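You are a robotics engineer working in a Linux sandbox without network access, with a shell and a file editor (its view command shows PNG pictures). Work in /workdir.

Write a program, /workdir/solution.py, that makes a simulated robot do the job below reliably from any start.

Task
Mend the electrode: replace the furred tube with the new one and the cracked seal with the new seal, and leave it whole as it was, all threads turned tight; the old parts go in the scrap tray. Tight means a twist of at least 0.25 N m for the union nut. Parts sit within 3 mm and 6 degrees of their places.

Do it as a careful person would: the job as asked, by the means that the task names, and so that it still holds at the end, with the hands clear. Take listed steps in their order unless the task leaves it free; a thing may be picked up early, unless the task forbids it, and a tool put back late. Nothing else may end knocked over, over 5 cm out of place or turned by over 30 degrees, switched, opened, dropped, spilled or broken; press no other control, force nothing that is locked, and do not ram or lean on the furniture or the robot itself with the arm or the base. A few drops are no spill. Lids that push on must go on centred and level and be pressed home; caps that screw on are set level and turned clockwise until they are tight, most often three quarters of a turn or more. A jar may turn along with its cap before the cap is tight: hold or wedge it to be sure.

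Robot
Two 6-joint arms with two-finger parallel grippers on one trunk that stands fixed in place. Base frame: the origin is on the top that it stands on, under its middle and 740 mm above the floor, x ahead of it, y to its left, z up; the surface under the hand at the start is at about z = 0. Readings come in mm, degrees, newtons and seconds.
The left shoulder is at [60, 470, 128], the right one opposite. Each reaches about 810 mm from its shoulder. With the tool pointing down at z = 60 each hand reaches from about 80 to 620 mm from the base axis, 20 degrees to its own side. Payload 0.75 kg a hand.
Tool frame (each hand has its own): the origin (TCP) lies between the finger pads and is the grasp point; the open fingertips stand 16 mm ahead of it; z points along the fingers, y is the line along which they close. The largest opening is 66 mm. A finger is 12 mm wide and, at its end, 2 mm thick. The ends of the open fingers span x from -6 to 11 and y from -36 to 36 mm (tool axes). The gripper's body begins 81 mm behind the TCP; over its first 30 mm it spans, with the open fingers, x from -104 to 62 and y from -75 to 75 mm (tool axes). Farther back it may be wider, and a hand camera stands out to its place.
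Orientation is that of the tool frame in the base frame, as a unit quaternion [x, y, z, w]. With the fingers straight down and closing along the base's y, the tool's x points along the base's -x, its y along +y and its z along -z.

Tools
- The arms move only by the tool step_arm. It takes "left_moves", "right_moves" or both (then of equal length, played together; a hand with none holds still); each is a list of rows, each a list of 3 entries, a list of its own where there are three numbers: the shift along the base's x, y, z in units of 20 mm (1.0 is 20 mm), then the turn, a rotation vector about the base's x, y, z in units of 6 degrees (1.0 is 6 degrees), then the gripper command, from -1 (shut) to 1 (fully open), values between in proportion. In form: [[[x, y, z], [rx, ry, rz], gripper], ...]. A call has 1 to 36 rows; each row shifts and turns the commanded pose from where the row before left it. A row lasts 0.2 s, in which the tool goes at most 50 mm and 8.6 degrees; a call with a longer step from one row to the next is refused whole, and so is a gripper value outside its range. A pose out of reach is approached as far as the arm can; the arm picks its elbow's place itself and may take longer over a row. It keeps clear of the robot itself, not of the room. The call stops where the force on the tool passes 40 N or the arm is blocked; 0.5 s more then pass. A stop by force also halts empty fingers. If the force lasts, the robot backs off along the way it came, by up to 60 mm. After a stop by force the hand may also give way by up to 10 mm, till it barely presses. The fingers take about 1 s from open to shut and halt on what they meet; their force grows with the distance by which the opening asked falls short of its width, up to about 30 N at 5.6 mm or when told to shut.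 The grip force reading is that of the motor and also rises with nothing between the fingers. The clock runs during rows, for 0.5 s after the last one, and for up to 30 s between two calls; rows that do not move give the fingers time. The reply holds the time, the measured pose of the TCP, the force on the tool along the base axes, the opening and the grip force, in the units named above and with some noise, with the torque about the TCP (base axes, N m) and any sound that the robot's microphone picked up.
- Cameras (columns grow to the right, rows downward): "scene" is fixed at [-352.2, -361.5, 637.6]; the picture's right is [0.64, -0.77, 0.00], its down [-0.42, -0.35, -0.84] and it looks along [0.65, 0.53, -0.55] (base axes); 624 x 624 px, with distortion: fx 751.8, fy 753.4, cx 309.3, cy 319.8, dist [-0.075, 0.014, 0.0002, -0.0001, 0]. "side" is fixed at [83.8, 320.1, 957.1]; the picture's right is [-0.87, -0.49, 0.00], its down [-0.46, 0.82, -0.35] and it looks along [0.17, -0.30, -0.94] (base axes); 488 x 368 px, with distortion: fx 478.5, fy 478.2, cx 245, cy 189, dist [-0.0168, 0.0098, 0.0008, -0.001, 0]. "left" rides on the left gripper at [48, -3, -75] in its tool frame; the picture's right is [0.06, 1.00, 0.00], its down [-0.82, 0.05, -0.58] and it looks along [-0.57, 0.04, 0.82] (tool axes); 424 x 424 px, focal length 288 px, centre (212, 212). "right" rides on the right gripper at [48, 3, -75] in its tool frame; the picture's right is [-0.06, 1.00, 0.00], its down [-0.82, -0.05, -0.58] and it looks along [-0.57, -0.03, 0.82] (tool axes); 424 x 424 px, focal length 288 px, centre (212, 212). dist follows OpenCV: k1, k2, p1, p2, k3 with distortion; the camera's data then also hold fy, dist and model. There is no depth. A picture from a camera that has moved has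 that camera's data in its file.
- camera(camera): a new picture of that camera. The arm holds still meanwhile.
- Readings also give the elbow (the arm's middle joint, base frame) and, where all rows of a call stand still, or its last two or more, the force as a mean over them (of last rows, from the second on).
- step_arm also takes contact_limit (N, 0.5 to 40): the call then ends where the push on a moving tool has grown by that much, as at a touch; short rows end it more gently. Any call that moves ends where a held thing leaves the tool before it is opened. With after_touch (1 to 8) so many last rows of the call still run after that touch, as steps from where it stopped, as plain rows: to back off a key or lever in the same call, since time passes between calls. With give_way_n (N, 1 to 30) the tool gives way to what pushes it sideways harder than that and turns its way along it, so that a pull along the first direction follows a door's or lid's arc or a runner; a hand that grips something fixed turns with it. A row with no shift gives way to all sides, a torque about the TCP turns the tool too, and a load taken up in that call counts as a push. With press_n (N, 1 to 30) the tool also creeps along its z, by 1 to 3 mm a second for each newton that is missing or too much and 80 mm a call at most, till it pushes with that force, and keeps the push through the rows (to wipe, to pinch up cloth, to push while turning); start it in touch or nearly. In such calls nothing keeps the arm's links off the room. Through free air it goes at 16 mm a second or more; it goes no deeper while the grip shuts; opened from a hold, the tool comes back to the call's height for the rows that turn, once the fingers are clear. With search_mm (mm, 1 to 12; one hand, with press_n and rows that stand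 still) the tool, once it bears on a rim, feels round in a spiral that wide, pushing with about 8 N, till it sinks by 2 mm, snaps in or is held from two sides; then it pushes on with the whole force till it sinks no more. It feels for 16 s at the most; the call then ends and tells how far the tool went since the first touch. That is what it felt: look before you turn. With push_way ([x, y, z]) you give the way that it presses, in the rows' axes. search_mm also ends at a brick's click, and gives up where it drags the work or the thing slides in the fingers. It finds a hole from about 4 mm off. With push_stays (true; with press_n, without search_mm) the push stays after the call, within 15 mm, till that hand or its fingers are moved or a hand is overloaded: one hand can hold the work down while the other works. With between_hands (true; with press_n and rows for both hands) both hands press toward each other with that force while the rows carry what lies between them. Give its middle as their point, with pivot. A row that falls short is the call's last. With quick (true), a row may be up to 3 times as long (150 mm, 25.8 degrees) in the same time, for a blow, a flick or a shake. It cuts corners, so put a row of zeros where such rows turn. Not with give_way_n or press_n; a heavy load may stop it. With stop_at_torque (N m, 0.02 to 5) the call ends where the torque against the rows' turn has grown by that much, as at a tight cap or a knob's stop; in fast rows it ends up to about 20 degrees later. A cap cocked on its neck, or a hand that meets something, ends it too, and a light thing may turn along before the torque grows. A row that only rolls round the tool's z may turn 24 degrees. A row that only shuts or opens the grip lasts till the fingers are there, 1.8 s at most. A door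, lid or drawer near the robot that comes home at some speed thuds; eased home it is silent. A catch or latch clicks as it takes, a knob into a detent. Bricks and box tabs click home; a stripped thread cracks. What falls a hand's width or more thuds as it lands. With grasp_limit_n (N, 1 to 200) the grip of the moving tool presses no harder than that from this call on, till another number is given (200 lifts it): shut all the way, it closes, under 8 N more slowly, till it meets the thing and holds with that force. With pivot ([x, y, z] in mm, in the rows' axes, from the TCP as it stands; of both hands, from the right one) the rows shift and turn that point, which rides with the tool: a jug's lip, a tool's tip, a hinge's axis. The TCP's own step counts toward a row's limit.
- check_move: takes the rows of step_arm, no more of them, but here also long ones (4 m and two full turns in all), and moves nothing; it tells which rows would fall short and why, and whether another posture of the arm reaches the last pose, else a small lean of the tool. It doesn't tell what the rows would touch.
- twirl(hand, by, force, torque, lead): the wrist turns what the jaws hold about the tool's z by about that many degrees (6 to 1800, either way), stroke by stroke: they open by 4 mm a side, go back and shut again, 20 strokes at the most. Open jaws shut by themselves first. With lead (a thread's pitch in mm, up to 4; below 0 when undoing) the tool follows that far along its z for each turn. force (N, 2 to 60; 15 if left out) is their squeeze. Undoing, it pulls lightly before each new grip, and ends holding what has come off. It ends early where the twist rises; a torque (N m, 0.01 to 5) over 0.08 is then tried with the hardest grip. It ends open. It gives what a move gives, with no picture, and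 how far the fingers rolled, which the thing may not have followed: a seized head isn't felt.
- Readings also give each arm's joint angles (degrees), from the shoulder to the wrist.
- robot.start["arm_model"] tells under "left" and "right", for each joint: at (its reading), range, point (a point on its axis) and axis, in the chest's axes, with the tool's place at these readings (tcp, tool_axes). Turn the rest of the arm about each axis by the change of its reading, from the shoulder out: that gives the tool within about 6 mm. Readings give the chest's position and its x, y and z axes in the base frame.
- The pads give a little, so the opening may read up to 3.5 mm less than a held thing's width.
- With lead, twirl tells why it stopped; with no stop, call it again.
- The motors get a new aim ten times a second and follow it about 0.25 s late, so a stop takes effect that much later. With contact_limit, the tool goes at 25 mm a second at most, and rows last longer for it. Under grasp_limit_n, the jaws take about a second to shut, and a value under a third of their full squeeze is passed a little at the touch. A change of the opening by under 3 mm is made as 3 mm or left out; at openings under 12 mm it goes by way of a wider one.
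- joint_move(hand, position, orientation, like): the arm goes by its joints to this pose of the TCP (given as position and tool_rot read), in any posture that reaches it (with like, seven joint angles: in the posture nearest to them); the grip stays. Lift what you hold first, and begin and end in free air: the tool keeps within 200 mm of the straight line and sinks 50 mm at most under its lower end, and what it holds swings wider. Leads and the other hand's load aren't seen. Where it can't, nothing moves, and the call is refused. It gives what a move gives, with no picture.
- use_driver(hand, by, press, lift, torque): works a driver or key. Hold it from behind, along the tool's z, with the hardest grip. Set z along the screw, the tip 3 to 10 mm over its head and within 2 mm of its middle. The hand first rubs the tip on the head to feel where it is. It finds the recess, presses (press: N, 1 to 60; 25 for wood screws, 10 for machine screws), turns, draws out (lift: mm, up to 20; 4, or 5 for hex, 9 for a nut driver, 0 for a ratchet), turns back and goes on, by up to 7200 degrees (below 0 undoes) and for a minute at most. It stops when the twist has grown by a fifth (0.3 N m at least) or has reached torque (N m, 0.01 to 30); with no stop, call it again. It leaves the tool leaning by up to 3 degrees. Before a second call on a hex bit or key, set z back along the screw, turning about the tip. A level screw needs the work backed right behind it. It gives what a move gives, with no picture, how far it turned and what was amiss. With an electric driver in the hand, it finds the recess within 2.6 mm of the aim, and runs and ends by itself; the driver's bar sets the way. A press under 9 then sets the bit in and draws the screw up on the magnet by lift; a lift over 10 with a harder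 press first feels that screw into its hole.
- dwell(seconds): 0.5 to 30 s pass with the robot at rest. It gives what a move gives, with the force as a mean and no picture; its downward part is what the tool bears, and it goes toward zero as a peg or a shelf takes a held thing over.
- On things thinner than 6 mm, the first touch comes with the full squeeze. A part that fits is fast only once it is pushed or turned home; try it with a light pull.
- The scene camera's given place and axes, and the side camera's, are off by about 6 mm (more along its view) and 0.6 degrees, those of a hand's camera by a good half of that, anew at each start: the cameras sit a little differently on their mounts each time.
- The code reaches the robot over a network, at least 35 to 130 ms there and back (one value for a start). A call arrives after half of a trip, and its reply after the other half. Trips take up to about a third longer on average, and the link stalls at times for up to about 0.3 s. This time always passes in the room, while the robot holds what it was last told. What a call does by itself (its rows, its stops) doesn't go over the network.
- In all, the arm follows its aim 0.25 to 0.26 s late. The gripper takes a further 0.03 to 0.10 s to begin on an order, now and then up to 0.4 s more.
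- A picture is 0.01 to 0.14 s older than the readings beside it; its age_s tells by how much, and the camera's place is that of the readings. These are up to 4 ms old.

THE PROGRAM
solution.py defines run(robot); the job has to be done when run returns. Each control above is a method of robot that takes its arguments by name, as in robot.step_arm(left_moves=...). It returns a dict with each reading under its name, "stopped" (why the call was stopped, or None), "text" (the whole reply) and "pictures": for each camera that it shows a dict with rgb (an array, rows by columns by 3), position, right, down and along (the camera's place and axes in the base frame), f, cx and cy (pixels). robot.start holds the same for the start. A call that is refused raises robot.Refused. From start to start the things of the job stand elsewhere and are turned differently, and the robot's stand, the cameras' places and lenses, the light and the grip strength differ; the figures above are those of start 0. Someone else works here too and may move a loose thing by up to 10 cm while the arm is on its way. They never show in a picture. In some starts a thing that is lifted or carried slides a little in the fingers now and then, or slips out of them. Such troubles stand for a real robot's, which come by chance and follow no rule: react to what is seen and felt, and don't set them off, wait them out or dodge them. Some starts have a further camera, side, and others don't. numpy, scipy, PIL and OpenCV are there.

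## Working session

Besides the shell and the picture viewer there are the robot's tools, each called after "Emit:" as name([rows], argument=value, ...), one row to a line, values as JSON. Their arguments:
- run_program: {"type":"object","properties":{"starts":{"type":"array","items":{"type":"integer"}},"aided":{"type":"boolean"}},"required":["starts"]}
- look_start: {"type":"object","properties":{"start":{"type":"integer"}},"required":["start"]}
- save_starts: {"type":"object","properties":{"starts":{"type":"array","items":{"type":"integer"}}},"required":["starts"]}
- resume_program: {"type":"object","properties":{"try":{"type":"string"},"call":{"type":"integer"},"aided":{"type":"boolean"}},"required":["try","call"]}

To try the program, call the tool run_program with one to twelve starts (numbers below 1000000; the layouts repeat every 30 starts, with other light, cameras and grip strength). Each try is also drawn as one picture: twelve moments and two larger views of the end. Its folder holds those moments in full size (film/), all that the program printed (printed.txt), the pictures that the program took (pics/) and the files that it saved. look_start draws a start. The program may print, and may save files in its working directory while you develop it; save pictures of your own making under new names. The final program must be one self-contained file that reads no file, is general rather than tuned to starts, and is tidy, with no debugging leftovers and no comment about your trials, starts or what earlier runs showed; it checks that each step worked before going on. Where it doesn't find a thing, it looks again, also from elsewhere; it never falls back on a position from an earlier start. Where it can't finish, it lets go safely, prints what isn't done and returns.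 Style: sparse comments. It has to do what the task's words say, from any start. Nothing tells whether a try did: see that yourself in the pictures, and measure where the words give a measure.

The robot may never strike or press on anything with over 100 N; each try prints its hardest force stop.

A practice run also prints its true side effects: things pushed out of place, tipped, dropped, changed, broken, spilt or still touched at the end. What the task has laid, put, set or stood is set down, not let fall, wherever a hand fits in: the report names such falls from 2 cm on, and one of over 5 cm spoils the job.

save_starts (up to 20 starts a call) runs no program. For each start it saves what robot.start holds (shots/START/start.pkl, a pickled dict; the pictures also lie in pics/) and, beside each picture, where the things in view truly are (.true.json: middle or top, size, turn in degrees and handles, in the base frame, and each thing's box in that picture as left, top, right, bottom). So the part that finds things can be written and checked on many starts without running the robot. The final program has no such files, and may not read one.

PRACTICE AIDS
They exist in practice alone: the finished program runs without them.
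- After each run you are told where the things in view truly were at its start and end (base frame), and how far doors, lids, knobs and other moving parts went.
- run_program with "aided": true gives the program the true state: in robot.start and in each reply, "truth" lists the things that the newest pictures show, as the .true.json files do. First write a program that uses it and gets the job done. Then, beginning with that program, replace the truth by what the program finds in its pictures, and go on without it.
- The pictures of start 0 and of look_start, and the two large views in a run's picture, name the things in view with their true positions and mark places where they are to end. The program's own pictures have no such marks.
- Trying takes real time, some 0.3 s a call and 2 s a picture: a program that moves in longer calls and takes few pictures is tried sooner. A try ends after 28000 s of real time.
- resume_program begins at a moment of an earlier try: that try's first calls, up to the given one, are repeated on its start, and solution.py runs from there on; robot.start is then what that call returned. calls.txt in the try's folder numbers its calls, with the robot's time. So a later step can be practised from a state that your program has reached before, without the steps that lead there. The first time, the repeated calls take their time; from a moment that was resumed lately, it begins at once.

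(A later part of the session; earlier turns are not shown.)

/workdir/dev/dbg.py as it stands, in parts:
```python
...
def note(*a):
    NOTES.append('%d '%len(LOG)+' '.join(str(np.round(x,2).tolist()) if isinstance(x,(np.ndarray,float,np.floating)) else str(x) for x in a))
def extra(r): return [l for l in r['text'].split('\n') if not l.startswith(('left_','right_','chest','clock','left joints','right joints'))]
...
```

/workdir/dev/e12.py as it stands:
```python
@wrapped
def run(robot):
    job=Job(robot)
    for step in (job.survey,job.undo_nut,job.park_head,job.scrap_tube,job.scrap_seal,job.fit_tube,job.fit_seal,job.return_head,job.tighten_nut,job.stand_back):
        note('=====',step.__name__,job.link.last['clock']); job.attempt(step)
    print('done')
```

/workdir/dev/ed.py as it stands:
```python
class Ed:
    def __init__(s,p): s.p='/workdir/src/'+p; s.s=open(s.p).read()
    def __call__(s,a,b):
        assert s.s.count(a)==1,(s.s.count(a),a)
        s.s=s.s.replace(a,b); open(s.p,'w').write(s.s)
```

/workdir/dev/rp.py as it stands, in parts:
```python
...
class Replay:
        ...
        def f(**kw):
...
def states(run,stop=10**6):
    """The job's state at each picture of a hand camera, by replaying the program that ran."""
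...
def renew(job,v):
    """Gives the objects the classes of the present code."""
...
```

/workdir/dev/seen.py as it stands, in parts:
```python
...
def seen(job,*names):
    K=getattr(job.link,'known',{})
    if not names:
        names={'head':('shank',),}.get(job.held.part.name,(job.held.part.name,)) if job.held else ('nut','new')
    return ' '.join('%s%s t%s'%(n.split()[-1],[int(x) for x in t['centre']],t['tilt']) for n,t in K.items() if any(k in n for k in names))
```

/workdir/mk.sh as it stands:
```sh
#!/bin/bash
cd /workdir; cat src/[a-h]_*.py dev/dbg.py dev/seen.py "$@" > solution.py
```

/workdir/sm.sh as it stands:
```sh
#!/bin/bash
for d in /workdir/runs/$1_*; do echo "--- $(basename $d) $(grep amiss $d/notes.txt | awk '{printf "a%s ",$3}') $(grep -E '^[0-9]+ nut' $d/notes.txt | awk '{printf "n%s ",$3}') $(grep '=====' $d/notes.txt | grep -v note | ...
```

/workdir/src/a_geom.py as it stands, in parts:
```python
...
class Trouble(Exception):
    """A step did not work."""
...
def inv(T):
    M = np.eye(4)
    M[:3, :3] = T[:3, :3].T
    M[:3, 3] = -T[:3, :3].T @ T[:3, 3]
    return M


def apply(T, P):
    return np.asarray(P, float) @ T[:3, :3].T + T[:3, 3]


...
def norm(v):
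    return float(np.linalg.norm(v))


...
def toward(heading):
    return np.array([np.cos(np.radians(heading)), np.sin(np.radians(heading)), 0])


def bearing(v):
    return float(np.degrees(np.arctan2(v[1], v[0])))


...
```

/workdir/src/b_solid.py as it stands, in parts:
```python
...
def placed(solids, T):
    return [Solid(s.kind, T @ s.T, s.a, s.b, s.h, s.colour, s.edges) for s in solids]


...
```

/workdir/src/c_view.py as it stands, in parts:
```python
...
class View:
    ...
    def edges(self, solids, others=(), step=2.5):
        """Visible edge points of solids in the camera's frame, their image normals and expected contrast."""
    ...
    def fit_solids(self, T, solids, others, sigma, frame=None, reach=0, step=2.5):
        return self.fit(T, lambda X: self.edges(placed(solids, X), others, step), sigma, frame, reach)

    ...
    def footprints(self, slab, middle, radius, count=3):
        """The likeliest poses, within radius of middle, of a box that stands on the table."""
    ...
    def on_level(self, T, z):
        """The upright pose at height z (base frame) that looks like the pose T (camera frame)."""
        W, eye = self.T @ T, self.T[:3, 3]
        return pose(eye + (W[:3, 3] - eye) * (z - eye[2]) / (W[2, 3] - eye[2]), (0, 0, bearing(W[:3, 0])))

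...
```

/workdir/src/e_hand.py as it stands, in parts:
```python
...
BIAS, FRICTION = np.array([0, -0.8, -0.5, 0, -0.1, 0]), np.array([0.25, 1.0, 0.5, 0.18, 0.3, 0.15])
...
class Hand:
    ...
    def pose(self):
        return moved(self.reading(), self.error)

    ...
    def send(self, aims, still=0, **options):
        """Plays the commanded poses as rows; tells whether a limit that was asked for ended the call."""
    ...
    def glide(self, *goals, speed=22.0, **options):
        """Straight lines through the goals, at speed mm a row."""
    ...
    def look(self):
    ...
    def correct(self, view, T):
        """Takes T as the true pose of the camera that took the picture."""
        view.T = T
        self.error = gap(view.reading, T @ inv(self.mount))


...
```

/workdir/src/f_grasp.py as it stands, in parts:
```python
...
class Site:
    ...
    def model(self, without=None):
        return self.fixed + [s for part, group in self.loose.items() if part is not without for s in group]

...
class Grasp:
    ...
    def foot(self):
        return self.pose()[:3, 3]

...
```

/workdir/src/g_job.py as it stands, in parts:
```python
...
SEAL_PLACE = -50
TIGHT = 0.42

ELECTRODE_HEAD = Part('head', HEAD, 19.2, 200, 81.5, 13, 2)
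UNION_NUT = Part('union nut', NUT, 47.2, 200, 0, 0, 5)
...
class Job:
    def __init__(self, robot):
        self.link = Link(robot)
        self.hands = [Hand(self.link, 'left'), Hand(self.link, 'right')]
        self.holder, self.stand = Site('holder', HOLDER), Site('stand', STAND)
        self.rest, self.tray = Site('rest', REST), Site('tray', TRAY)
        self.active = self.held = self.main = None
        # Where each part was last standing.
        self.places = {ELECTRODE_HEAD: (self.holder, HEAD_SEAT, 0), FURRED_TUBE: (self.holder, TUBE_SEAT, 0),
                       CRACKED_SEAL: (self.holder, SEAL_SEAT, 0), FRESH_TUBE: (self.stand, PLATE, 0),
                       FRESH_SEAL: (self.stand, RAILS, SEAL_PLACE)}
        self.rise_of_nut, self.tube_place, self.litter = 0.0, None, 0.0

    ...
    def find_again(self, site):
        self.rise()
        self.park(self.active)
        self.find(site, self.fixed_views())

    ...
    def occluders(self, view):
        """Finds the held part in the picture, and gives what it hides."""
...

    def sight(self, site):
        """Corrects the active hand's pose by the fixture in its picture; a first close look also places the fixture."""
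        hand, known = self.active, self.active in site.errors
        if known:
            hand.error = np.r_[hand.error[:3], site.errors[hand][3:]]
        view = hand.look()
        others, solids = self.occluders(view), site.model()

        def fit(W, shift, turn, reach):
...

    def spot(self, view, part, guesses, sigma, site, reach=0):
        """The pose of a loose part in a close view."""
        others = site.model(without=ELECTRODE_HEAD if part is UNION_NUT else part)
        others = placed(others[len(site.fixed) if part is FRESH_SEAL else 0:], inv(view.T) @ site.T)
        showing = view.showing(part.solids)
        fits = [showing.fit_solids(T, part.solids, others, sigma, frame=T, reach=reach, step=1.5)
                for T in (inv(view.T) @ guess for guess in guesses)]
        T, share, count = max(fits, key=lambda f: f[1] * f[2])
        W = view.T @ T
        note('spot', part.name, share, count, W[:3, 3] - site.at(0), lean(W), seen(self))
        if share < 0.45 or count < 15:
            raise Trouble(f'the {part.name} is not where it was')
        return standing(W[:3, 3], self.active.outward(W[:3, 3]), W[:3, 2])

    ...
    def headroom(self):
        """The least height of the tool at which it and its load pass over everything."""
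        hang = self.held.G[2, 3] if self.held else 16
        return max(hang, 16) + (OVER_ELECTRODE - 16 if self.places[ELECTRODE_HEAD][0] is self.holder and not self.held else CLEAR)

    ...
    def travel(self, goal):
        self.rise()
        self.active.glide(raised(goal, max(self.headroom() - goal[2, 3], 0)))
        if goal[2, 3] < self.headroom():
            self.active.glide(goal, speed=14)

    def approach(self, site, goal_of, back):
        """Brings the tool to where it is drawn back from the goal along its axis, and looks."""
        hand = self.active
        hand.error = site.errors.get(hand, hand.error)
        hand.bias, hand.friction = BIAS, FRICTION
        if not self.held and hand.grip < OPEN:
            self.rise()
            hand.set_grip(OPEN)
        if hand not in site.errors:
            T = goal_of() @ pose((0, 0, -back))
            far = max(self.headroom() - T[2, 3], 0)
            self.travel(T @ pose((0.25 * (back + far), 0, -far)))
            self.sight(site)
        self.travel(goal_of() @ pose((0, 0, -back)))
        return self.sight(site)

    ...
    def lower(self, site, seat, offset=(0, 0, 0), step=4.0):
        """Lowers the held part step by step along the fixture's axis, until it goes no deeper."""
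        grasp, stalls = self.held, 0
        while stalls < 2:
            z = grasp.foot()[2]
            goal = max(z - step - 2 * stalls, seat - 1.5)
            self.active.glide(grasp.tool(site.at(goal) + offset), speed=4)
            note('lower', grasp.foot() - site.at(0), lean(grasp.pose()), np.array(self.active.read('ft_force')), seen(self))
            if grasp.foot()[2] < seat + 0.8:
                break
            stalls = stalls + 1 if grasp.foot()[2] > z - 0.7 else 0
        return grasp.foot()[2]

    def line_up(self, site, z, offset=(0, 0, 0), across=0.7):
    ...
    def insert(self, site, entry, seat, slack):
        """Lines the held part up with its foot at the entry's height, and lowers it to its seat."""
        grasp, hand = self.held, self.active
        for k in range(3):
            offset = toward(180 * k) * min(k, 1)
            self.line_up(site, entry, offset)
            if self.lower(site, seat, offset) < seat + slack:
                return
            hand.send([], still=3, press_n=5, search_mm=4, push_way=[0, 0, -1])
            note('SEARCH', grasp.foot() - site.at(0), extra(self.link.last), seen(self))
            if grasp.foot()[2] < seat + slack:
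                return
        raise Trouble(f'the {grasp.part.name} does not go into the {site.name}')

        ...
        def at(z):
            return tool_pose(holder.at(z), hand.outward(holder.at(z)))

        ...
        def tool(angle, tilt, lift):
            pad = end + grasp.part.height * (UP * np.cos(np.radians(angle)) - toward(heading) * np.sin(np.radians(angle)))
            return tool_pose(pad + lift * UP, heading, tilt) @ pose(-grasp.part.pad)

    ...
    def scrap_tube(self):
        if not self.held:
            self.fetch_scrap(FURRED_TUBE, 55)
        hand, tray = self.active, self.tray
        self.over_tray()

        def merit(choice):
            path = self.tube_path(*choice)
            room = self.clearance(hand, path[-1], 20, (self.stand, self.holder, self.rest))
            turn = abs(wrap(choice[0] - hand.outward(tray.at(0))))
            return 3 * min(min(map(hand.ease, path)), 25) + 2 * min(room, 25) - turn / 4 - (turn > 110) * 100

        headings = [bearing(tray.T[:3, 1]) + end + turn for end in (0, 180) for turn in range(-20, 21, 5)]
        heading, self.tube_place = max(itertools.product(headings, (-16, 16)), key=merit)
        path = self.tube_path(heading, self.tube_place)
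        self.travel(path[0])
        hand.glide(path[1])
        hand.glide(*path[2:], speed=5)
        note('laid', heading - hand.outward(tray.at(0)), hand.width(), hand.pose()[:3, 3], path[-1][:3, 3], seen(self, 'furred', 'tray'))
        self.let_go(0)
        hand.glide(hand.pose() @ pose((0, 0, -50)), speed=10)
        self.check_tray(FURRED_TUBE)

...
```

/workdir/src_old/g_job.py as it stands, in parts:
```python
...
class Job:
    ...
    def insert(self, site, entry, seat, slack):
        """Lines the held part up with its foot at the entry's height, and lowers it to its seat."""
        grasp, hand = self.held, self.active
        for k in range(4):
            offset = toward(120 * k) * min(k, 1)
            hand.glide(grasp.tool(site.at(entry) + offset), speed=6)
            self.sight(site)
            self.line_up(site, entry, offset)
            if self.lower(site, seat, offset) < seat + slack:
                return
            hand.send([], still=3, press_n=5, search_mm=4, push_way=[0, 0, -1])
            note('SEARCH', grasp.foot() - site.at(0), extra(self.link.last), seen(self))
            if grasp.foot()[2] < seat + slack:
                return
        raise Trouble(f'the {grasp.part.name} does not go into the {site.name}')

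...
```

View /workdir/v/m.png

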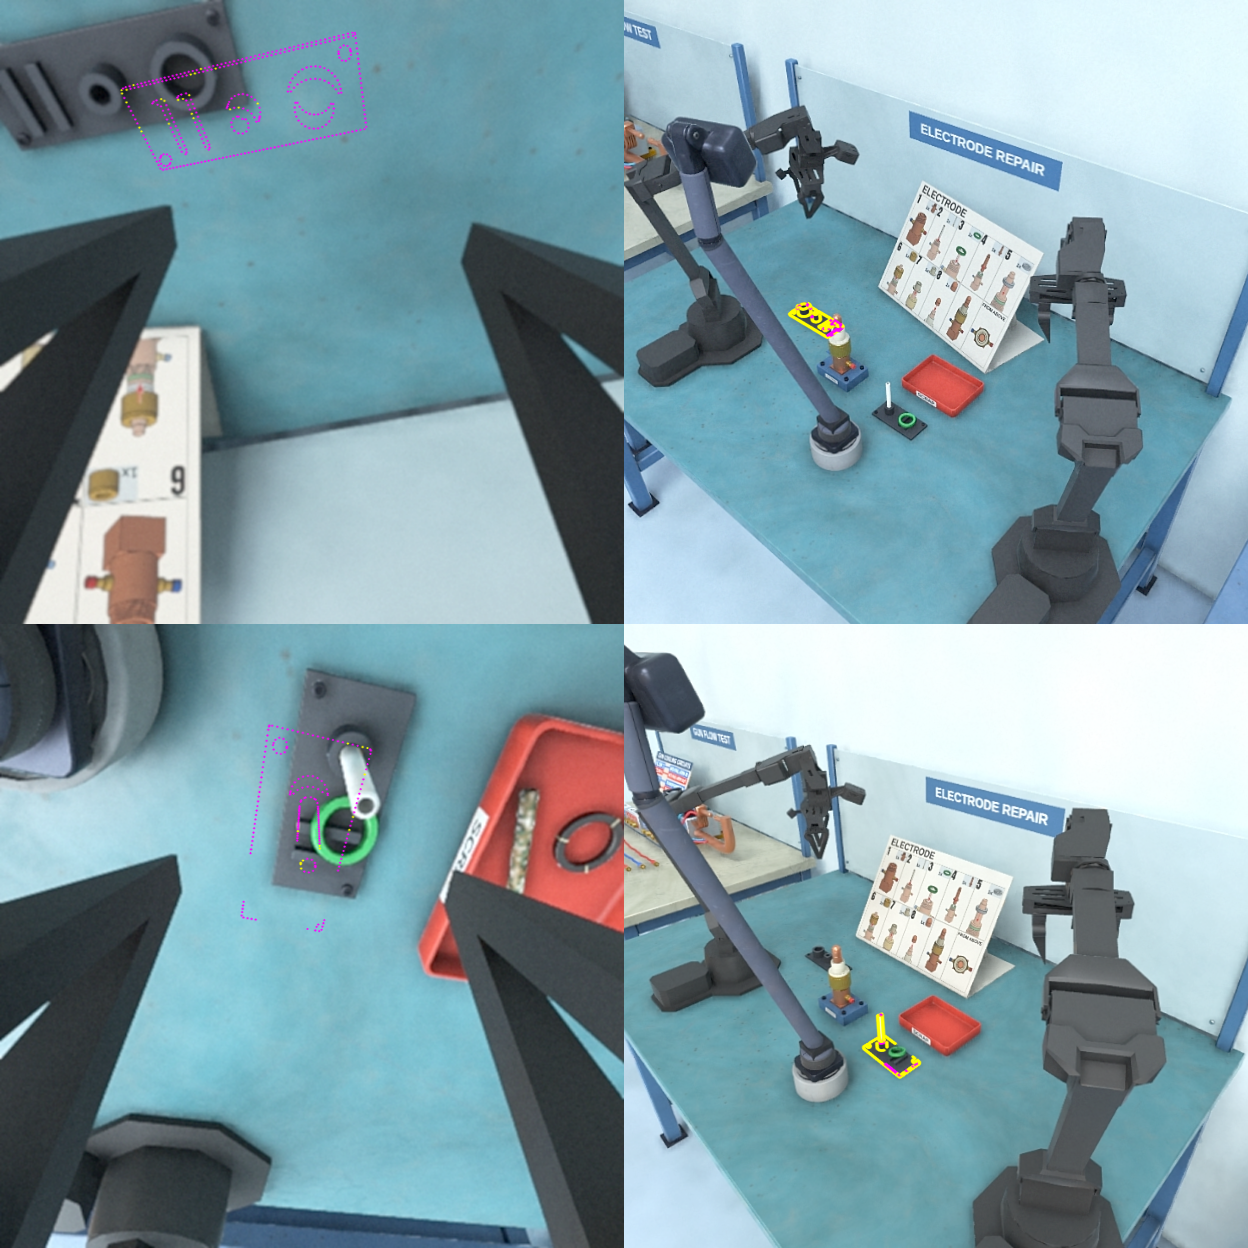

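```bash
cd /workdir/dev && python - <<'E'
from ed import Ed
e=Ed('g_job.py')
a=e.s.index("    def sight(self, site):"); b=e.s.index("    def spot(self, view, part")
e(e.s[a:b],'''    def view_from(self, T, point, row=-0.37):
        """The tool's pose T, shifted to a safe height from which its camera has the point above the fingers."""
        camera = T @ self.active.mount
        ray = camera[:3, :3] @ (0, row, 1)
        height = self.headroom() + camera[2, 3] - T[2, 3]
        return pose(point + ray * (height - point[2]) / ray[2] - camera[:3, 3]) @ T

    def first_sight(self, site, attitude):
        """Finds a fixture with the active hand's camera; the first hand to do so places it."""
        hand, middle = self.active, site.middle()
        for k in range(6):
            self.travel(self.view_from(attitude, middle) @ pose((0, 0, -20 * (k % 3))))
            view = hand.look()
            others, solids, fits = self.occluders(view), site.model(), []
            for place, flip, tilt in itertools.product(view.footprints(solids[0], middle, 110), (0, 180), TILTS):
                W = place @ pose(rv=(*tilt, flip)) @ inv(solids[0].T)
                fits.append(view.fit_solids(inv(view.T) @ W, solids, others, (9, 9, 9, 3, 3, 3), reach=12))
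            T, share, count = max(fits, key=lambda f: f[1] * f[2])
            seen_at = apply(view.on_level(T, 0), solids[0].T[:3, 3])
            note('first', site.name, share, count, seen_at - middle)
            if share > 0.55 and count > 70 and norm(seen_at - middle) < (30 if share < 0.75 else 50):
                if not site.errors:
                    eye, level = view.T[:3, 3] * [1, 1, 0], pose(rv=(0, 0, bearing((view.T @ T)[:3, 0])))
                    site.T = pose(eye - (level @ inv(T))[:3, 3] * [1, 1, 0]) @ level
                hand.correct(view, site.T @ inv(T))
                site.errors[hand] = hand.error
                return
            if share > 0.4:
                middle = seen_at
            elif not site.errors:
                self.find_again(site)
                middle = site.middle()
        raise Trouble(f'the {site.name} is not seen from near by')

    def sight(self, site):
        """Corrects the active hand's pose by the fixture in its picture."""
        hand = self.active
        hand.error = np.r_[hand.error[:3], site.errors[hand][3:]]
        view = hand.look()
        others, solids = self.occluders(view), site.model()

        def fit(W, shift, turn, reach):
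            return view.fit_solids(inv(view.T) @ W, solids, others, [shift] * 3 + [turn] * 3, reach=reach)

        # A glimpse of the fixture tells where the hand is, but not how it leans.
        glimpse = len(view.edges(placed(site.solids(), inv(view.T)), others)[0]) < 140
        fits = [fit(site.T, 6, 0.12 if glimpse else 2, reach) for reach in (0, 24)]
        if not glimpse and max(f[1] for f in fits) < 0.6:
            W = view.on_level(fit(site.T, 9, 3, 60)[0], 0)
            fits += [fit(W @ pose(rv=(*tilt, 0)), 9, 3, 12) for tilt in TILTS]
        T, share, count = max(fits, key=lambda f: f[1] * f[2] * (1.1 if f is fits[0] else 1))
        if share > 0.45 and count > 25:
            hand.correct(view, site.T @ inv(T))
            if not glimpse:
                site.errors[hand] = hand.error
        elif not glimpse:
            del site.errors[hand]
            raise Trouble(f'lost sight of the {site.name}')
        note('sight', site.name, 'g' if glimpse else len(fits), share, count, hand.error, self.held.foot() - site.at(0) if self.held else '', seen(self))
        return view

''')
e("""            T = goal_of() @ pose((0, 0, -back))
            far = max(self.headroom() - T[2, 3], 0)
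            self.travel(T @ pose((0.25 * (back + far), 0, -far)))
            self.sight(site)
""","""            self.first_sight(site, goal_of())
""")
e("        hand.bias, hand.friction = BIAS, FRICTION\n","        hand.bias, hand.friction, self.trim = BIAS, FRICTION, np.zeros(3)\n")
e("self.rise_of_nut, self.tube_place, self.litter = 0.0, None, 0.0","self.rise_of_nut, self.tube_place, self.litter, self.trim = 0.0, None, 0.0, np.zeros(3)")
e("TIGHT = 0.42\n","TIGHT = 0.42\nTILTS = ((0, 0), (3, 0), (-3, 0), (0, 3), (0, -3))\n")
e("""            self.active.glide(grasp.tool(site.at(goal) + offset), speed=4)
""","""            self.active.glide(grasp.tool(site.at(goal) + offset + self.trim), speed=4)
""")
e("""            stalls = stalls + 1 if grasp.foot()[2] > z - 0.7 else 0
""","""            stalls = stalls + 1 if grasp.foot()[2] > z - 0.7 else 0
            self.trim = np.clip(self.trim + (site.at(0) + offset - grasp.foot()) * [0.7, 0.7, 0], -3.5, 3.5)
""")
e("""        for k in range(3):
            offset = toward(180 * k) * min(k, 1)
            self.line_up(site, entry, offset)
            if self.lower(site, seat, offset) < seat + slack:
                return
            hand.send([], still=3, press_n=5, search_mm=4, push_way=[0, 0, -1])
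            note('SEARCH', grasp.foot() - site.at(0), extra(self.link.last), seen(self))
            if grasp.foot()[2] < seat + slack:
                return
""","""        for k in range(4):
            offset = toward(180 * k) * (k > 1)
            self.line_up(site, entry, offset)
            if self.lower(site, seat, offset, 3.5) > seat + slack and (k or grasp.part is ELECTRODE_HEAD):
                hand.send([], still=3, press_n=5, search_mm=4, push_way=[0, 0, -1])
                note('SEARCH', grasp.foot() - site.at(0), extra(self.link.last), seen(self))
                self.trim = np.zeros(3)
            if grasp.foot()[2] < seat + slack:
                return
            note('AGAIN')
""")
e("""        hand.glide(*path[2:], speed=5)
""","""        hand.glide(path[2], speed=5)
        hand.glide(*path[3:], speed=5, grasp_limit_n=8)
""")
E
cat > t_f.py <<'E'
from rp import *
import time
np.set_printoptions(precision=1,suppress=True,linewidth=250)
for run,c,name in (('026_start80',9,'rest'),('026_start1',141,'stand'),('026_start1',15,'holder'),('026_start63',9,'rest')):
    S,ns=states(run,c+3); c=[k for k in S if k<=c][-1]
    job,view=renew(*S[c]); site=getattr(job,name); solids=site.model(); fits=[]; t=time.time()
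    for place, flip, tilt in itertools.product(view.footprints(solids[0], site.middle(), 110), (0, 180), TILTS):
        W = place @ pose(rv=(*tilt, flip)) @ inv(solids[0].T)
        fits.append(view.fit_solids(inv(view.T) @ W, solids, [], (9, 9, 9, 3, 3, 3), reach=12))
    print(run,name,round(time.time()-t,1),[(round(f[1],2),int(f[2]),int(bearing((view.T@f[0])[:3,0]))) for f in sorted(fits,key=lambda f:-f[1]*f[2])[:7]])
E
python t_f.py 2>&1 | grep start; cd ..; ./mk.sh dev/e12.py
```

```text
026_start80 rest 2.0 [(0.87, 263, -3), (0.46, 162, 0), (0.48, 143, 177), (0.43, 150, 0), (0.46, 139, 178), (0.43, 150, 0), (0.46, 138, 178)]
026_start1 stand 2.3 [(0.91, 220, 0), (0.91, 220, 0), (0.91, 218, 0), (0.61, 149, 0), (0.56, 151, -179), (0.56, 149, -179), (0.58, 127, 95)]
026_start1 holder 4.8 [(0.95, 275, 1), (0.95, 275, 1), (0.95, 274, 1), (0.92, 264, -178), (0.92, 263, -178), (0.92, 263, -178), (0.66, 142, -178)]
026_start63 rest 2.1 [(0.89, 294, 0), (0.89, 293, 0), (0.89, 292, 0), (0.89, 292, 0), (0.89, 290, 0), (0.56, 183, 178), (0.54, 183, 179)]
```

```bash
cd /workdir/dev && python - <<'E'
from ed import Ed
e=Ed('g_job.py')
e("W = place @ pose(rv=(*tilt, flip)) @ inv(solids[0].T)","W = place @ pose(rv=tilt) @ pose(rv=(0, 0, flip)) @ inv(solids[0].T)")
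e("W @ pose(rv=(*tilt, 0))","W @ pose(rv=tilt)")
e("TILTS = ((0, 0), (3, 0), (-3, 0), (0, 3), (0, -3))","TILTS = ((0, 0, 0), (3, 0, 0), (-3, 0, 0), (0, 3, 0), (0, -3, 0))")
E
cd ..; ./mk.sh dev/e12.py; sed -i 's/SEARCH|RETRY/SEARCH|AGAIN|RETRY/' sm.sh
```

```text
(no output)
```

Emit:
run_program(starts=[80,79,81,83,84,85,86,87,88,89,69,64], aided=true)

```text
start 80: the program ran to its end; ended at 448 s after 343 calls; force stops 0; side effects: none; picture: runs/027_start80/film.png
truly, at the start (base frame, mm): new tube middle [140.0, -12.0, 49.0], turned -90.0 degrees; new seal middle [140.0, -62.0, 17.0], turned -90.0 degrees; electrode shank middle [160.0, 150.0, 113.0], turned -90.0 degrees; spatter guard middle [160.0, 150.0, 122.0], turned -90.0 degrees; union nut middle [160.0, 150.0, 91.0], turned -90.0 degrees; electrode tip middle [160.0, 150.0, 162.0], turned -90.0 degrees; scrap tray top [270.0, -50.0, 4.0], turned -90.0 degrees; leaflet middle [502.0, 93.0, 133.0], turned -101.0 degrees; electrode holder middle [160.0, 150.0, 43.0], turned -90.0 degrees
truly, at the end (base frame, mm): new tube middle [160.0, 150.0, 83.0], turned -85.0 degrees; new seal middle [160.0, 149.0, 85.0], turned -70.0 degrees; electrode shank middle [160.0, 150.0, 113.0], turned -86.0 degrees; spatter guard middle [160.0, 150.0, 121.0], turned -127.0 degrees; union nut middle [160.0, 150.0, 90.0], turned -127.0 degrees; electrode tip middle [160.0, 150.0, 162.0], turned -86.0 degrees; furred tube middle [267.0, -60.0, 8.0], turned -179.0 degrees; cracked seal middle [258.0, -37.0, 13.0], turned -76.0 degrees; scrap tray top [271.0, -57.0, 4.0], turned -89.0 degrees; electrode holder middle [160.0, 150.0, 43.0], turned -91.0 degrees; leaflet middle [502.0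, 93.0, 133.0], turned -101.0 degrees; scrap tray middle [271.0, -57.0, 13.0], turned -89.0 degrees
done

start 79: the program ran to its end; ended at 402 s after 297 calls; force stops 0; side effects: none; picture: runs/027_start79/film.png
truly, at the start (base frame, mm): new tube middle [190.0, -62.0, 49.0], turned -90.0 degrees; new seal middle [198.0, -111.0, 17.0], turned -91.0 degrees; electrode shank middle [210.0, 100.0, 113.0], turned -90.0 degrees; spatter guard middle [210.0, 100.0, 122.0], turned -90.0 degrees; union nut middle [210.0, 100.0, 91.0], turned -90.0 degrees; electrode tip middle [210.0, 100.0, 162.0], turned -90.0 degrees; scrap tray top [320.0, -100.0, 4.0], turned -90.0 degrees; electrode holder middle [210.0, 100.0, 43.0], turned -90.0 degrees; leaflet middle [447.0, 255.0, 133.0], turned -86.0 degrees; scrap tray middle [320.0, -100.0, 13.0], turned -90.0 degrees
truly, at the end (base frame, mm): new tube middle [210.0, 100.0, 83.0], turned -82.0 degrees; new seal middle [210.0, 99.0, 85.0], turned -82.0 degrees; electrode shank middle [210.0, 100.0, 113.0], turned -89.0 degrees; spatter guard middle [210.0, 100.0, 121.0], turned -134.0 degrees; union nut middle [210.0, 100.0, 90.0], turned -134.0 degrees; electrode tip middle [210.0, 100.0, 162.0], turned -89.0 degrees; furred tube middle [293.0, -90.0, 9.0], turned 163.0 degrees; cracked seal middle [337.0, -69.0, 7.0], turned -78.0 degrees; scrap tray top [323.0, -92.0, 4.0], turned -90.0 degrees; leaflet middle [447.0, 255.0, 133.0], turned -86.0 degrees; electrode holder middle [210.0, 100.0, 43.0], turned -90.0 degrees; scrap tray middle [323.0, -92.0, 13.0], turned -90.0 degrees
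done

start 81: the program ran to its end; ended at 428 s after 305 calls; force stops 0; side effects: none; picture: runs/027_start81/film.png
truly, at the start (base frame, mm): new tube middle [190.0, -112.0, 49.0], turned -90.0 degrees; new seal middle [196.0, -161.0, 17.0], turned -93.0 degrees; electrode shank middle [210.0, 50.0, 113.0], turned -90.0 degrees; spatter guard middle [210.0, 50.0, 122.0], turned -90.0 degrees; union nut middle [210.0, 50.0, 91.0], turned -90.0 degrees; electrode tip middle [210.0, 50.0, 162.0], turned -90.0 degrees; scrap tray top [320.0, -150.0, 4.0], turned -90.0 degrees; electrode holder middle [210.0, 50.0, 43.0], turned -90.0 degrees; scrap tray middle [320.0, -150.0, 13.0], turned -90.0 degrees; leaflet middle [544.0, 85.0, 133.0], turned -79.0 degrees
truly, at the end (base frame, mm): new tube middle [210.0, 50.0, 83.0], turned -87.0 degrees; new seal middle [210.0, 50.0, 85.0], turned -98.0 degrees; electrode shank middle [210.0, 50.0, 113.0], turned -90.0 degrees; spatter guard middle [210.0, 50.0, 121.0], turned -132.0 degrees; union nut middle [210.0, 50.0, 90.0], turned -132.0 degrees; electrode tip middle [210.0, 50.0, 162.0], turned -90.0 degrees; furred tube middle [313.0, -160.0, 9.0], turned -23.0 degrees; cracked seal middle [338.0, -134.0, 12.0], turned -113.0 degrees; scrap tray top [327.0, -142.0, 4.0], turned -90.0 degrees; scrap tray middle [327.0, -142.0, 13.0], turned -90.0 degrees; electrode holder middle [210.0, 50.0, 43.0], turned -90.0 degrees; leaflet middle [544.0, 85.0, 133.0], turned -79.0 degrees
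done

start 83: the program ran to its end; ended at 369 s after 302 calls; force stops 0; side effects: el shank is still touched; el tip is still touched; picture: runs/027_start83/film.png
truly, at the start (base frame, mm): new tube middle [140.0, -112.0, 49.0], turned -90.0 degrees; new seal middle [140.0, -162.0, 17.0], turned -90.0 degrees; electrode shank middle [160.0, 50.0, 113.0], turned -90.0 degrees; spatter guard middle [160.0, 50.0, 122.0], turned -90.0 degrees; union nut middle [160.0, 50.0, 91.0], turned -90.0 degrees; electrode tip middle [160.0, 50.0, 162.0], turned -90.0 degrees; scrap tray top [270.0, -150.0, 4.0], turned -90.0 degrees; leaflet middle [391.0, 204.0, 133.0], turned -100.0 degrees; scrap tray middle [270.0, -150.0, 13.0], turned -90.0 degrees; electrode holder middle [160.0, 50.0, 43.0], turned -90.0 degrees
truly, at the end (base frame, mm): new tube middle [161.0, 48.0, 82.0], turned -86.0 degrees; new seal middle [160.0, 50.0, 85.0], turned -100.0 degrees; electrode shank middle [159.0, 49.0, 172.0], turned -88.0 degrees; spatter guard middle [158.0, 48.0, 180.0], turned 56.0 degrees; union nut middle [159.0, 50.0, 149.0], turned 57.0 degrees; electrode tip middle [158.0, 46.0, 220.0], turned -88.0 degrees; furred tube middle [264.0, -156.0, 8.0], turned -20.0 degrees; cracked seal middle [295.0, -130.0, 11.0], turned -112.0 degrees; scrap tray top [274.0, -142.0, 4.0], turned -90.0 degrees; electrode holder middle [160.0, 50.0, 43.0], turned -90.0 degrees; scrap tray middle [274.0, -142.0, 13.0], turned -90.0 degrees; leaflet middle [391.0, 204.0, 133.0], turned -100.0 degrees

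  File "solution.py", line 1233, in return_head
    raise Trouble('the head does not go over the tube')
<run_path>.Trouble: the head does not go over the tube

start 84: the program ran to its end; ended at 432 s after 306 calls; force stops 0; side effects: none; picture: runs/027_start84/film.png
truly, at the start (base frame, mm): new tube middle [140.0, -162.0, 49.0], turned -90.0 degrees; new seal middle [140.0, -212.0, 17.0], turned -90.0 degrees; electrode shank middle [160.0, 0.0, 113.0], turned -90.0 degrees; spatter guard middle [160.0, 0.0, 122.0], turned -90.0 degrees; union nut middle [160.0, 0.0, 91.0], turned -90.0 degrees; electrode tip middle [160.0, 0.0, 162.0], turned -90.0 degrees; scrap tray top [152.0, -301.0, 4.0], turned 180.0 degrees; scrap tray middle [152.0, -301.0, 13.0], turned 180.0 degrees
truly, at the end (base frame, mm): new tube middle [160.0, 0.0, 83.0], turned -88.0 degrees; new seal middle [160.0, 0.0, 85.0], turned -93.0 degrees; electrode shank middle [160.0, -1.0, 113.0], turned -90.0 degrees; spatter guard middle [160.0, -1.0, 121.0], turned -145.0 degrees; union nut middle [160.0, 0.0, 90.0], turned -144.0 degrees; electrode tip middle [160.0, -1.0, 162.0], turned -90.0 degrees; furred tube middle [142.0, -278.0, 9.0], turned -100.0 degrees; cracked seal middle [172.0, -308.0, 7.0], turned -114.0 degrees; scrap tray top [155.0, -301.0, 4.0], turned -180.0 degrees; scrap tray middle [155.0, -301.0, 13.0], turned -180.0 degrees; leaflet middle [494.0, 56.0, 133.0], turned -88.0 degrees; electrode holder middle [160.0, 0.0, 43.0], turned -90.0 degrees
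done

start 85: the program ran to its end; ended at 452 s after 323 calls; force stops 0; side effects: none; picture: runs/027_start85/film.png
truly, at the start (base frame, mm): new tube middle [140.0, -112.0, 49.0], turned -90.0 degrees; new seal middle [140.0, -162.0, 17.0], turned -90.0 degrees; electrode shank middle [160.0, 50.0, 113.0], turned -90.0 degrees; spatter guard middle [160.0, 50.0, 122.0], turned -90.0 degrees; union nut middle [160.0, 50.0, 91.0], turned -90.0 degrees; electrode tip middle [160.0, 50.0, 162.0], turned -90.0 degrees; scrap tray top [270.0, -150.0, 4.0], turned -90.0 degrees; leaflet middle [427.0, 207.0, 133.0], turned -78.0 degrees; electrode holder middle [160.0, 50.0, 43.0], turned -90.0 degrees; scrap tray middle [270.0, -150.0, 13.0], turned -90.0 degrees
truly, at the end (base frame, mm): new tube middle [160.0, 50.0, 83.0], turned -88.0 degrees; new seal middle [161.0, 50.0, 85.0], turned -104.0 degrees; electrode shank middle [160.0, 50.0, 113.0], turned -89.0 degrees; spatter guard middle [161.0, 51.0, 121.0], turned -129.0 degrees; union nut middle [160.0, 50.0, 90.0], turned -128.0 degrees; electrode tip middle [160.0, 50.0, 162.0], turned -89.0 degrees; furred tube middle [263.0, -156.0, 9.0], turned -21.0 degrees; cracked seal middle [289.0, -129.0, 12.0], turned -112.0 degrees; scrap tray top [275.0, -142.0, 4.0], turned -90.0 degrees; leaflet middle [427.0, 207.0, 133.0], turned -78.0 degrees; scrap tray middle [275.0, -142.0, 13.0], turned -90.0 degrees; electrode holder middle [160.0, 50.0, 43.0], turned -90.0 degrees
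done

start 86: the program ran to its end; ended at 428 s after 325 calls; force stops 0; side effects: none; picture: runs/027_start86/film.png
truly, at the start (base frame, mm): new tube middle [190.0, -62.0, 49.0], turned -90.0 degrees; new seal middle [190.0, -112.0, 17.0], turned -90.0 degrees; electrode shank middle [210.0, 100.0, 113.0], turned -90.0 degrees; spatter guard middle [210.0, 100.0, 122.0], turned -90.0 degrees; union nut middle [210.0, 100.0, 91.0], turned -90.0 degrees; electrode tip middle [210.0, 100.0, 162.0], turned -90.0 degrees; scrap tray top [320.0, -100.0, 4.0], turned -90.0 degrees; electrode holder middle [210.0, 100.0, 43.0], turned -90.0 degrees; leaflet middle [560.0, 16.0, 133.0], turned -84.0 degrees; scrap tray middle [320.0, -100.0, 13.0], turned -90.0 degrees
truly, at the end (base frame, mm): new tube middle [210.0, 100.0, 83.0], turned -86.0 degrees; new seal middle [210.0, 100.0, 85.0], turned -63.0 degrees; electrode shank middle [211.0, 100.0, 113.0], turned -87.0 degrees; spatter guard middle [210.0, 100.0, 121.0], turned -134.0 degrees; union nut middle [210.0, 100.0, 90.0], turned -133.0 degrees; electrode tip middle [211.0, 100.0, 162.0], turned -87.0 degrees; furred tube middle [297.0, -101.0, 9.0], turned -17.0 degrees; cracked seal middle [338.0, -73.0, 7.0], turned -85.0 degrees; scrap tray top [325.0, -95.0, 4.0], turned -90.0 degrees; electrode holder middle [210.0, 100.0, 43.0], turned -91.0 degrees; scrap tray middle [325.0, -95.0, 13.0], turned -90.0 degrees
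done

start 87: the program ran to its end; ended at 427 s after 314 calls; force stops 0; side effects: none; picture: runs/027_start87/film.png
truly, at the start (base frame, mm): new tube middle [190.0, -62.0, 49.0], turned -90.0 degrees; new seal middle [190.0, -112.0, 17.0], turned -90.0 degrees; electrode shank middle [210.0, 100.0, 113.0], turned -90.0 degrees; spatter guard middle [210.0, 100.0, 122.0], turned -90.0 degrees; union nut middle [210.0, 100.0, 91.0], turned -90.0 degrees; electrode tip middle [210.0, 100.0, 162.0], turned -90.0 degrees; scrap tray top [320.0, -100.0, 4.0], turned -90.0 degrees; scrap tray middle [320.0, -100.0, 13.0], turned -90.0 degrees; electrode holder middle [210.0, 100.0, 43.0], turned -90.0 degrees; leaflet middle [512.0, 258.0, 133.0], turned -78.0 degrees
truly, at the end (base frame, mm): new tube middle [209.0, 100.0, 83.0], turned -83.0 degrees; new seal middle [210.0, 100.0, 85.0], turned -39.0 degrees; electrode shank middle [210.0, 100.0, 113.0], turned -90.0 degrees; spatter guard middle [210.0, 100.0, 121.0], turned -133.0 degrees; union nut middle [210.0, 100.0, 90.0], turned -133.0 degrees; electrode tip middle [210.0, 100.0, 162.0], turned -90.0 degrees; furred tube middle [351.0, -93.0, 9.0], turned -17.0 degrees; cracked seal middle [315.0, -73.0, 7.0], turned -108.0 degrees; scrap tray top [324.0, -94.0, 4.0], turned -90.0 degrees; leaflet middle [512.0, 258.0, 133.0], turned -78.0 degrees; electrode holder middle [210.0, 100.0, 43.0], turned -90.0 degrees; scrap tray middle [324.0, -94.0, 13.0], turned -90.0 degrees
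done

start 88: the program ran to its end; ended at 408 s after 306 calls; force stops 0; side effects: none; picture: runs/027_start88/film.png
truly, at the start (base frame, mm): new tube middle [240.0, -112.0, 49.0], turned -90.0 degrees; new seal middle [240.0, -162.0, 17.0], turned -90.0 degrees; electrode shank middle [260.0, 50.0, 113.0], turned -90.0 degrees; spatter guard middle [260.0, 50.0, 122.0], turned -90.0 degrees; union nut middle [260.0, 50.0, 91.0], turned -90.0 degrees; electrode tip middle [260.0, 50.0, 162.0], turned -90.0 degrees; scrap tray top [370.0, -150.0, 4.0], turned -90.0 degrees; electrode holder middle [260.0, 50.0, 43.0], turned -90.0 degrees; scrap tray middle [370.0, -150.0, 13.0], turned -90.0 degrees; leaflet middle [517.0, 192.0, 133.0], turned -82.0 degrees
truly, at the end (base frame, mm): new tube middle [260.0, 50.0, 83.0], turned -87.0 degrees; new seal middle [260.0, 50.0, 85.0], turned -53.0 degrees; electrode shank middle [260.0, 50.0, 113.0], turned -90.0 degrees; spatter guard middle [260.0, 50.0, 121.0], turned -133.0 degrees; union nut middle [260.0, 50.0, 90.0], turned -133.0 degrees; electrode tip middle [260.0, 50.0, 162.0], turned -90.0 degrees; furred tube middle [353.0, -161.0, 8.0], turned -21.0 degrees; cracked seal middle [380.0, -171.0, 7.0], turned -116.0 degrees; scrap tray top [374.0, -147.0, 4.0], turned -90.0 degrees; leaflet middle [517.0, 192.0, 133.0], turned -82.0 degrees; electrode holder middle [260.0, 50.0, 43.0], turned -90.0 degrees; scrap tray middle [374.0, -147.0, 13.0], turned -90.0 degrees
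done

start 89: the program ran to its end; ended at 254 s after 136 calls; force stops 0; side effects: none; picture: runs/027_start89/film.png
truly, at the start (base frame, mm): new tube middle [190.0, -112.0, 49.0], turned -90.0 degrees; new seal middle [187.0, -161.0, 17.0], turned -87.0 degrees; electrode shank middle [210.0, 50.0, 113.0], turned -90.0 degrees; spatter guard middle [210.0, 50.0, 122.0], turned -90.0 degrees; union nut middle [210.0, 50.0, 91.0], turned -90.0 degrees; electrode tip middle [210.0, 50.0, 162.0], turned -90.0 degrees; scrap tray top [320.0, -150.0, 4.0], turned -90.0 degrees; electrode holder middle [210.0, 50.0, 43.0], turned -90.0 degrees; leaflet middle [481.0, 159.0, 133.0], turned -93.0 degrees; scrap tray middle [320.0, -150.0, 13.0], turned -90.0 degrees
truly, at the end (base frame, mm): new tube middle [190.0, -112.0, 49.0], turned -90.0 degrees; new seal middle [187.0, -161.0, 17.0], turned -87.0 degrees; electrode shank middle [300.0, 282.0, 53.0], turned -57.0 degrees; spatter guard middle [300.0, 281.0, 62.0], turned 91.0 degrees; union nut middle [301.0, 282.0, 31.0], turned 94.0 degrees; electrode tip middle [300.0, 282.0, 102.0], turned -57.0 degrees; cracked seal middle [210.0, 50.0, 85.0], turned -89.0 degrees; scrap tray top [320.0, -150.0, 4.0], turned -90.0 degrees; electrode holder middle [210.0, 50.0, 43.0], turned -89.0 degrees; scrap tray middle [320.0, -150.0, 13.0], turned -90.0 degrees; leaflet middle [481.0, 159.0, 133.0], turned -93.0 degrees
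 "solution.py", line 929, in first_sight
    raise Trouble(f'the {site.name} is not seen from near by')
<run_path>.Trouble: the holder is not seen from near by

start 69: the program ran to its end; ended at 400 s after 295 calls; force stops 0; side effects: none; picture: runs/027_start69/film.png
truly, at the start (base frame, mm): new tube middle [240.0, -62.0, 49.0], turned -90.0 degrees; new seal middle [240.0, -112.0, 17.0], turned -90.0 degrees; electrode shank middle [260.0, 100.0, 113.0], turned -90.0 degrees; spatter guard middle [260.0, 100.0, 122.0], turned -90.0 degrees; union nut middle [260.0, 100.0, 91.0], turned -90.0 degrees; electrode tip middle [260.0, 100.0, 162.0], turned -90.0 degrees; scrap tray top [340.0, -75.0, 4.0], turned -103.0 degrees; electrode holder middle [260.0, 100.0, 43.0], turned -90.0 degrees; scrap tray middle [340.0, -75.0, 13.0], turned -103.0 degrees; leaflet middle [597.0, 163.0, 133.0], turned -98.0 degrees
truly, at the end (base frame, mm): new tube middle [260.0, 100.0, 83.0], turned -81.0 degrees; new seal middle [260.0, 100.0, 85.0], turned -65.0 degrees; electrode shank middle [261.0, 100.0, 113.0], turned -92.0 degrees; spatter guard middle [260.0, 100.0, 121.0], turned -128.0 degrees; union nut middle [260.0, 100.0, 90.0], turned -127.0 degrees; electrode tip middle [261.0, 100.0, 162.0], turned -92.0 degrees; furred tube middle [361.0, -78.0, 8.0], turned 168.0 degrees; cracked seal middle [339.0, -55.0, 7.0], turned -91.0 degrees; scrap tray top [343.0, -77.0, 4.0], turned -103.0 degrees; electrode holder middle [260.0, 100.0, 43.0], turned -91.0 degrees; scrap tray middle [343.0, -77.0, 13.0], turned -103.0 degrees; leaflet middle [597.0, 163.0, 133.0], turned -98.0 degrees
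done

start 64: the program ran to its end; ended at 479 s after 353 calls; force stops 0; side effects: none; picture: runs/027_start64/film.png
truly, at the start (base frame, mm): new tube middle [190.0, -112.0, 49.0], turned -90.0 degrees; new seal middle [190.0, -162.0, 17.0], turned -90.0 degrees; electrode shank middle [210.0, 50.0, 113.0], turned -90.0 degrees; spatter guard middle [210.0, 50.0, 122.0], turned -90.0 degrees; union nut middle [210.0, 50.0, 91.0], turned -90.0 degrees; electrode tip middle [210.0, 50.0, 162.0], turned -90.0 degrees; scrap tray top [320.0, -150.0, 4.0], turned -90.0 degrees; electrode holder middle [210.0, 50.0, 43.0], turned -90.0 degrees; scrap tray middle [320.0, -150.0, 13.0], turned -90.0 degrees; leaflet middle [524.0, 75.0, 133.0], turned -98.0 degrees
truly, at the end (base frame, mm): new tube middle [210.0, 50.0, 83.0], turned -89.0 degrees; new seal middle [210.0, 50.0, 85.0], turned -84.0 degrees; electrode shank middle [210.0, 50.0, 113.0], turned -88.0 degrees; spatter guard middle [210.0, 49.0, 121.0], turned -157.0 degrees; union nut middle [210.0, 50.0, 90.0], turned -132.0 degrees; electrode tip middle [210.0, 50.0, 162.0], turned -88.0 degrees; furred tube middle [306.0, -150.0, 9.0], turned -20.0 degrees; cracked seal middle [334.0, -164.0, 7.0], turned -116.0 degrees; scrap tray top [323.0, -144.0, 4.0], turned -90.0 degrees; scrap tray middle [323.0, -144.0, 13.0], turned -90.0 degrees; electrode holder middle [210.0, 50.0, 43.0], turned -90.0 degrees; leaflet middle [524.0, 75.0, 133.0], turned -98.0 degrees
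done
```

```bash
cd /workdir && ./sm.sh 027 '' 110; C='s/ seal\[[^]]*\] t[0-9]*//; s/ nut\[[^]]*\] t[0-9]*//'; sed -n '/===== scrap_tube/,$p' runs/027_start89/notes.txt | grep -v '^ ' | sed "$C" | cut -c1-120 | head -14;  sed -n '/===== return_head/,$p' runs/027_start83/notes.txt | grep -v '^ '| sed "$C" | cut -c1-150 | sed -n '5,22p'
```

```text
--- 027_start64 a0.51  n6.74 n6.68 n6.79 n-0.07  stand_back
326 STOP step_arm stopped in row 1 (left hand): the held thing left the tool; the commanded pose is now the me
326 RETRY stopped in row 1 (left hand): the held thing left the tool; the commanded pose is now the measured o
--- 027_start69 a0.11  n6.86 n7.21 n7.08 n-0.05  stand_back
--- 027_start79 a0.6  n7.02 n6.61 n6.82 n0.03  stand_back
--- 027_start80 a0.79  n6.87 n7.01 n7.27 n-0.09  stand_back
249 RETRY the head does not go over the tube tube[158, 149, 82] t4 seal[161, 149, 85] t0 shank[160, 149, 171] 
--- 027_start81 a0.76  n6.68 n6.93 n6.96 n0.15  stand_back
--- 027_start83 a0.31  n6.76 n6.78  return_head
249 RETRY the head does not go over the tube tube[160, 51, 82] t2 seal[160, 50, 85] t0 shank[159, 56, 172] t5 
275 RETRY the head does not go over the tube tube[161, 48, 82] t4 seal[160, 50, 85] t0 shank[161, 48, 172] t3 
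288 RETRY the head does not go over the tube tube[161, 47, 82] t5 seal[160, 50, 85] t0 shank[160, 48, 171] t1 
302 RETRY the head does not go over the tube tube[161, 48, 82] t4 seal[160, 50, 85] t0 shank[159, 49, 172] t4 
--- 027_start84 a0.75  n6.53 n6.88 n6.95 n-0.13  stand_back
--- 027_start85 a0.81  n6.91 n7.34 n7.04 n-0.19  stand_back
--- 027_start86 a1.74 a1.71  n6.73 n7.12 n7.66 n-0.1  stand_back
--- 027_start87 a0.9  n7.11 n6.99 n6.98 n0.09  stand_back
--- 027_start88 a0.92  n6.93 n7.12 n6.94 n-0.0  stand_back
--- 027_start89  n7.23 n6.94  scrap_tube
91 RETRY lost sight of the holder tube[190, -112, 49] t0 seal[187, -161, 17] t0 shank[300, 282, 53] t0 guard[3
106 RETRY the holder is not seen from near by tube[190, -112, 49] t0 seal[187, -161, 17] t0 shank[300, 282, 53
121 RETRY the holder is not seen from near by tube[190, -112, 49] t0 seal[187, -161, 17] t0 shank[300, 282, 53
136 RETRY the holder is not seen from near by tube[190, -112, 49] t0 seal[187, -161, 17] t0 shank[300, 282, 53
85 ===== scrap_tube 130.6
89 first holder 0.83 365.02 [9.99, -1.13, 0.0]
91 RETRY lost sight of the holder tube[190, -112, 49] t0 shank[300, 282, 53] t0 guard[300, 281, 62] t0 tip[300, 282, 102
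96 first holder 0.16 61.49 [-64.31, 8.56, 0.0]
98 first holder 0.19 80.41 [-62.57, 24.2, 0.0]
100 first holder 0.17 73.53 [-69.18, -3.21, 0.0]
102 first holder 0.18 66.04 [-67.09, 15.55, 0.0]
104 first holder 0.19 76.98 [-66.34, 4.74, 0.0]
106 first holder 0.19 79.61 [-70.46, 0.42, 0.0]
106 RETRY the holder is not seen from near by tube[190, -112, 49] t0 shank[300, 282, 53] t0 guard[300, 281, 62] t0 tip[3
111 first holder 0.18 61.78 [-76.23, 5.76, 0.0]
113 first holder 0.21 85.8 [-66.04, -2.24, 0.0]
115 first holder 0.16 60.57 [-77.46, -6.92, 0.0]
117 first holder 0.17 64.36 [-61.2, 12.65, -0.0]
217 took head 19.6 9.8 [-0.57, 0.69, -0.26, 0.13, 0.05, 0.31] tube[160, 50, 83] t0
222 held 1 0.73 [-5.9, -0.35, 1.5, 0.33, -5.1, -0.0]
222 sight holder g 0.59 33.28 [0.99, 3.48, -0.55, 0.64, 5.27, 2.25] [-5.82, -2.9, 136.96] shank[154, 50, 185] t2
224 held 1 0.71 [-0.07, -0.01, -0.13, -0.02, -0.1, -0.0]
224 sight holder g 0.5 34.28 [2.03, 3.46, 0.77, 0.64, 5.26, 2.24] [1.14, -0.59, 127.74] shank[161, 49, 175] t7
235 held 3 0.71 [-0.24, -0.09, -0.0, 0.12, -0.21, -0.01]
235 sight holder g 0.55 30.97 [1.63, -3.1, 0.67, 0.63, 5.27, 2.24] [-0.73, -6.42, 130.09] shank[160, 50, 177] t7
241 held 1 0.73 [0.07, -0.03, 0.02, 0.04, 0.07, -0.0]
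241 sight holder g 0.69 37.09 [1.63, 2.92, 0.76, 0.65, 5.27, 2.25] [-0.73, 6.04, 132.03] shank[159, 57, 178] t7
246 held 1 0.72 [-0.03, 0.02, 0.11, -0.04, -0.0, 0.0]
246 sight holder g 0.53 30.47 [1.69, -3.02, 0.43, 0.63, 5.27, 2.25] [-0.4, -5.88, 130.82] shank[160, 52, 178] t6
247 lower [0.37, -0.04, 125.72] 0.39 [2.5, -16.6, 6.1] shank[160, 57, 172] t6
248 lower [0.35, -3.83, 125.58] 1.35 [3.0, -12.1, 21.0] shank[160, 54, 172] t5
249 lower [-0.36, -1.91, 125.37] 1.6 [2.2, -11.7, 18.4] shank[159, 56, 172] t5
249 RETRY the head does not go over the tube tube[160, 51, 82] t2 shank[159, 56, 172] t5 guard[159, 55, 181] t5 tip[159, 52, 221] t5 tray[274, -142, 1
253 held 1 0.74 [-0.48, -0.31, -0.3, 0.34, -0.37, -0.0]
253 sight holder g 0.52 32.78 [1.59, 3.66, 0.05, 0.64, 5.27, 2.24] [-3.7, 1.61, 138.89] shank[156, 51, 186] t7
255 held 1 0.72 [0.06, 0.11, 0.03, -0.16, 0.05, 0.0]
```

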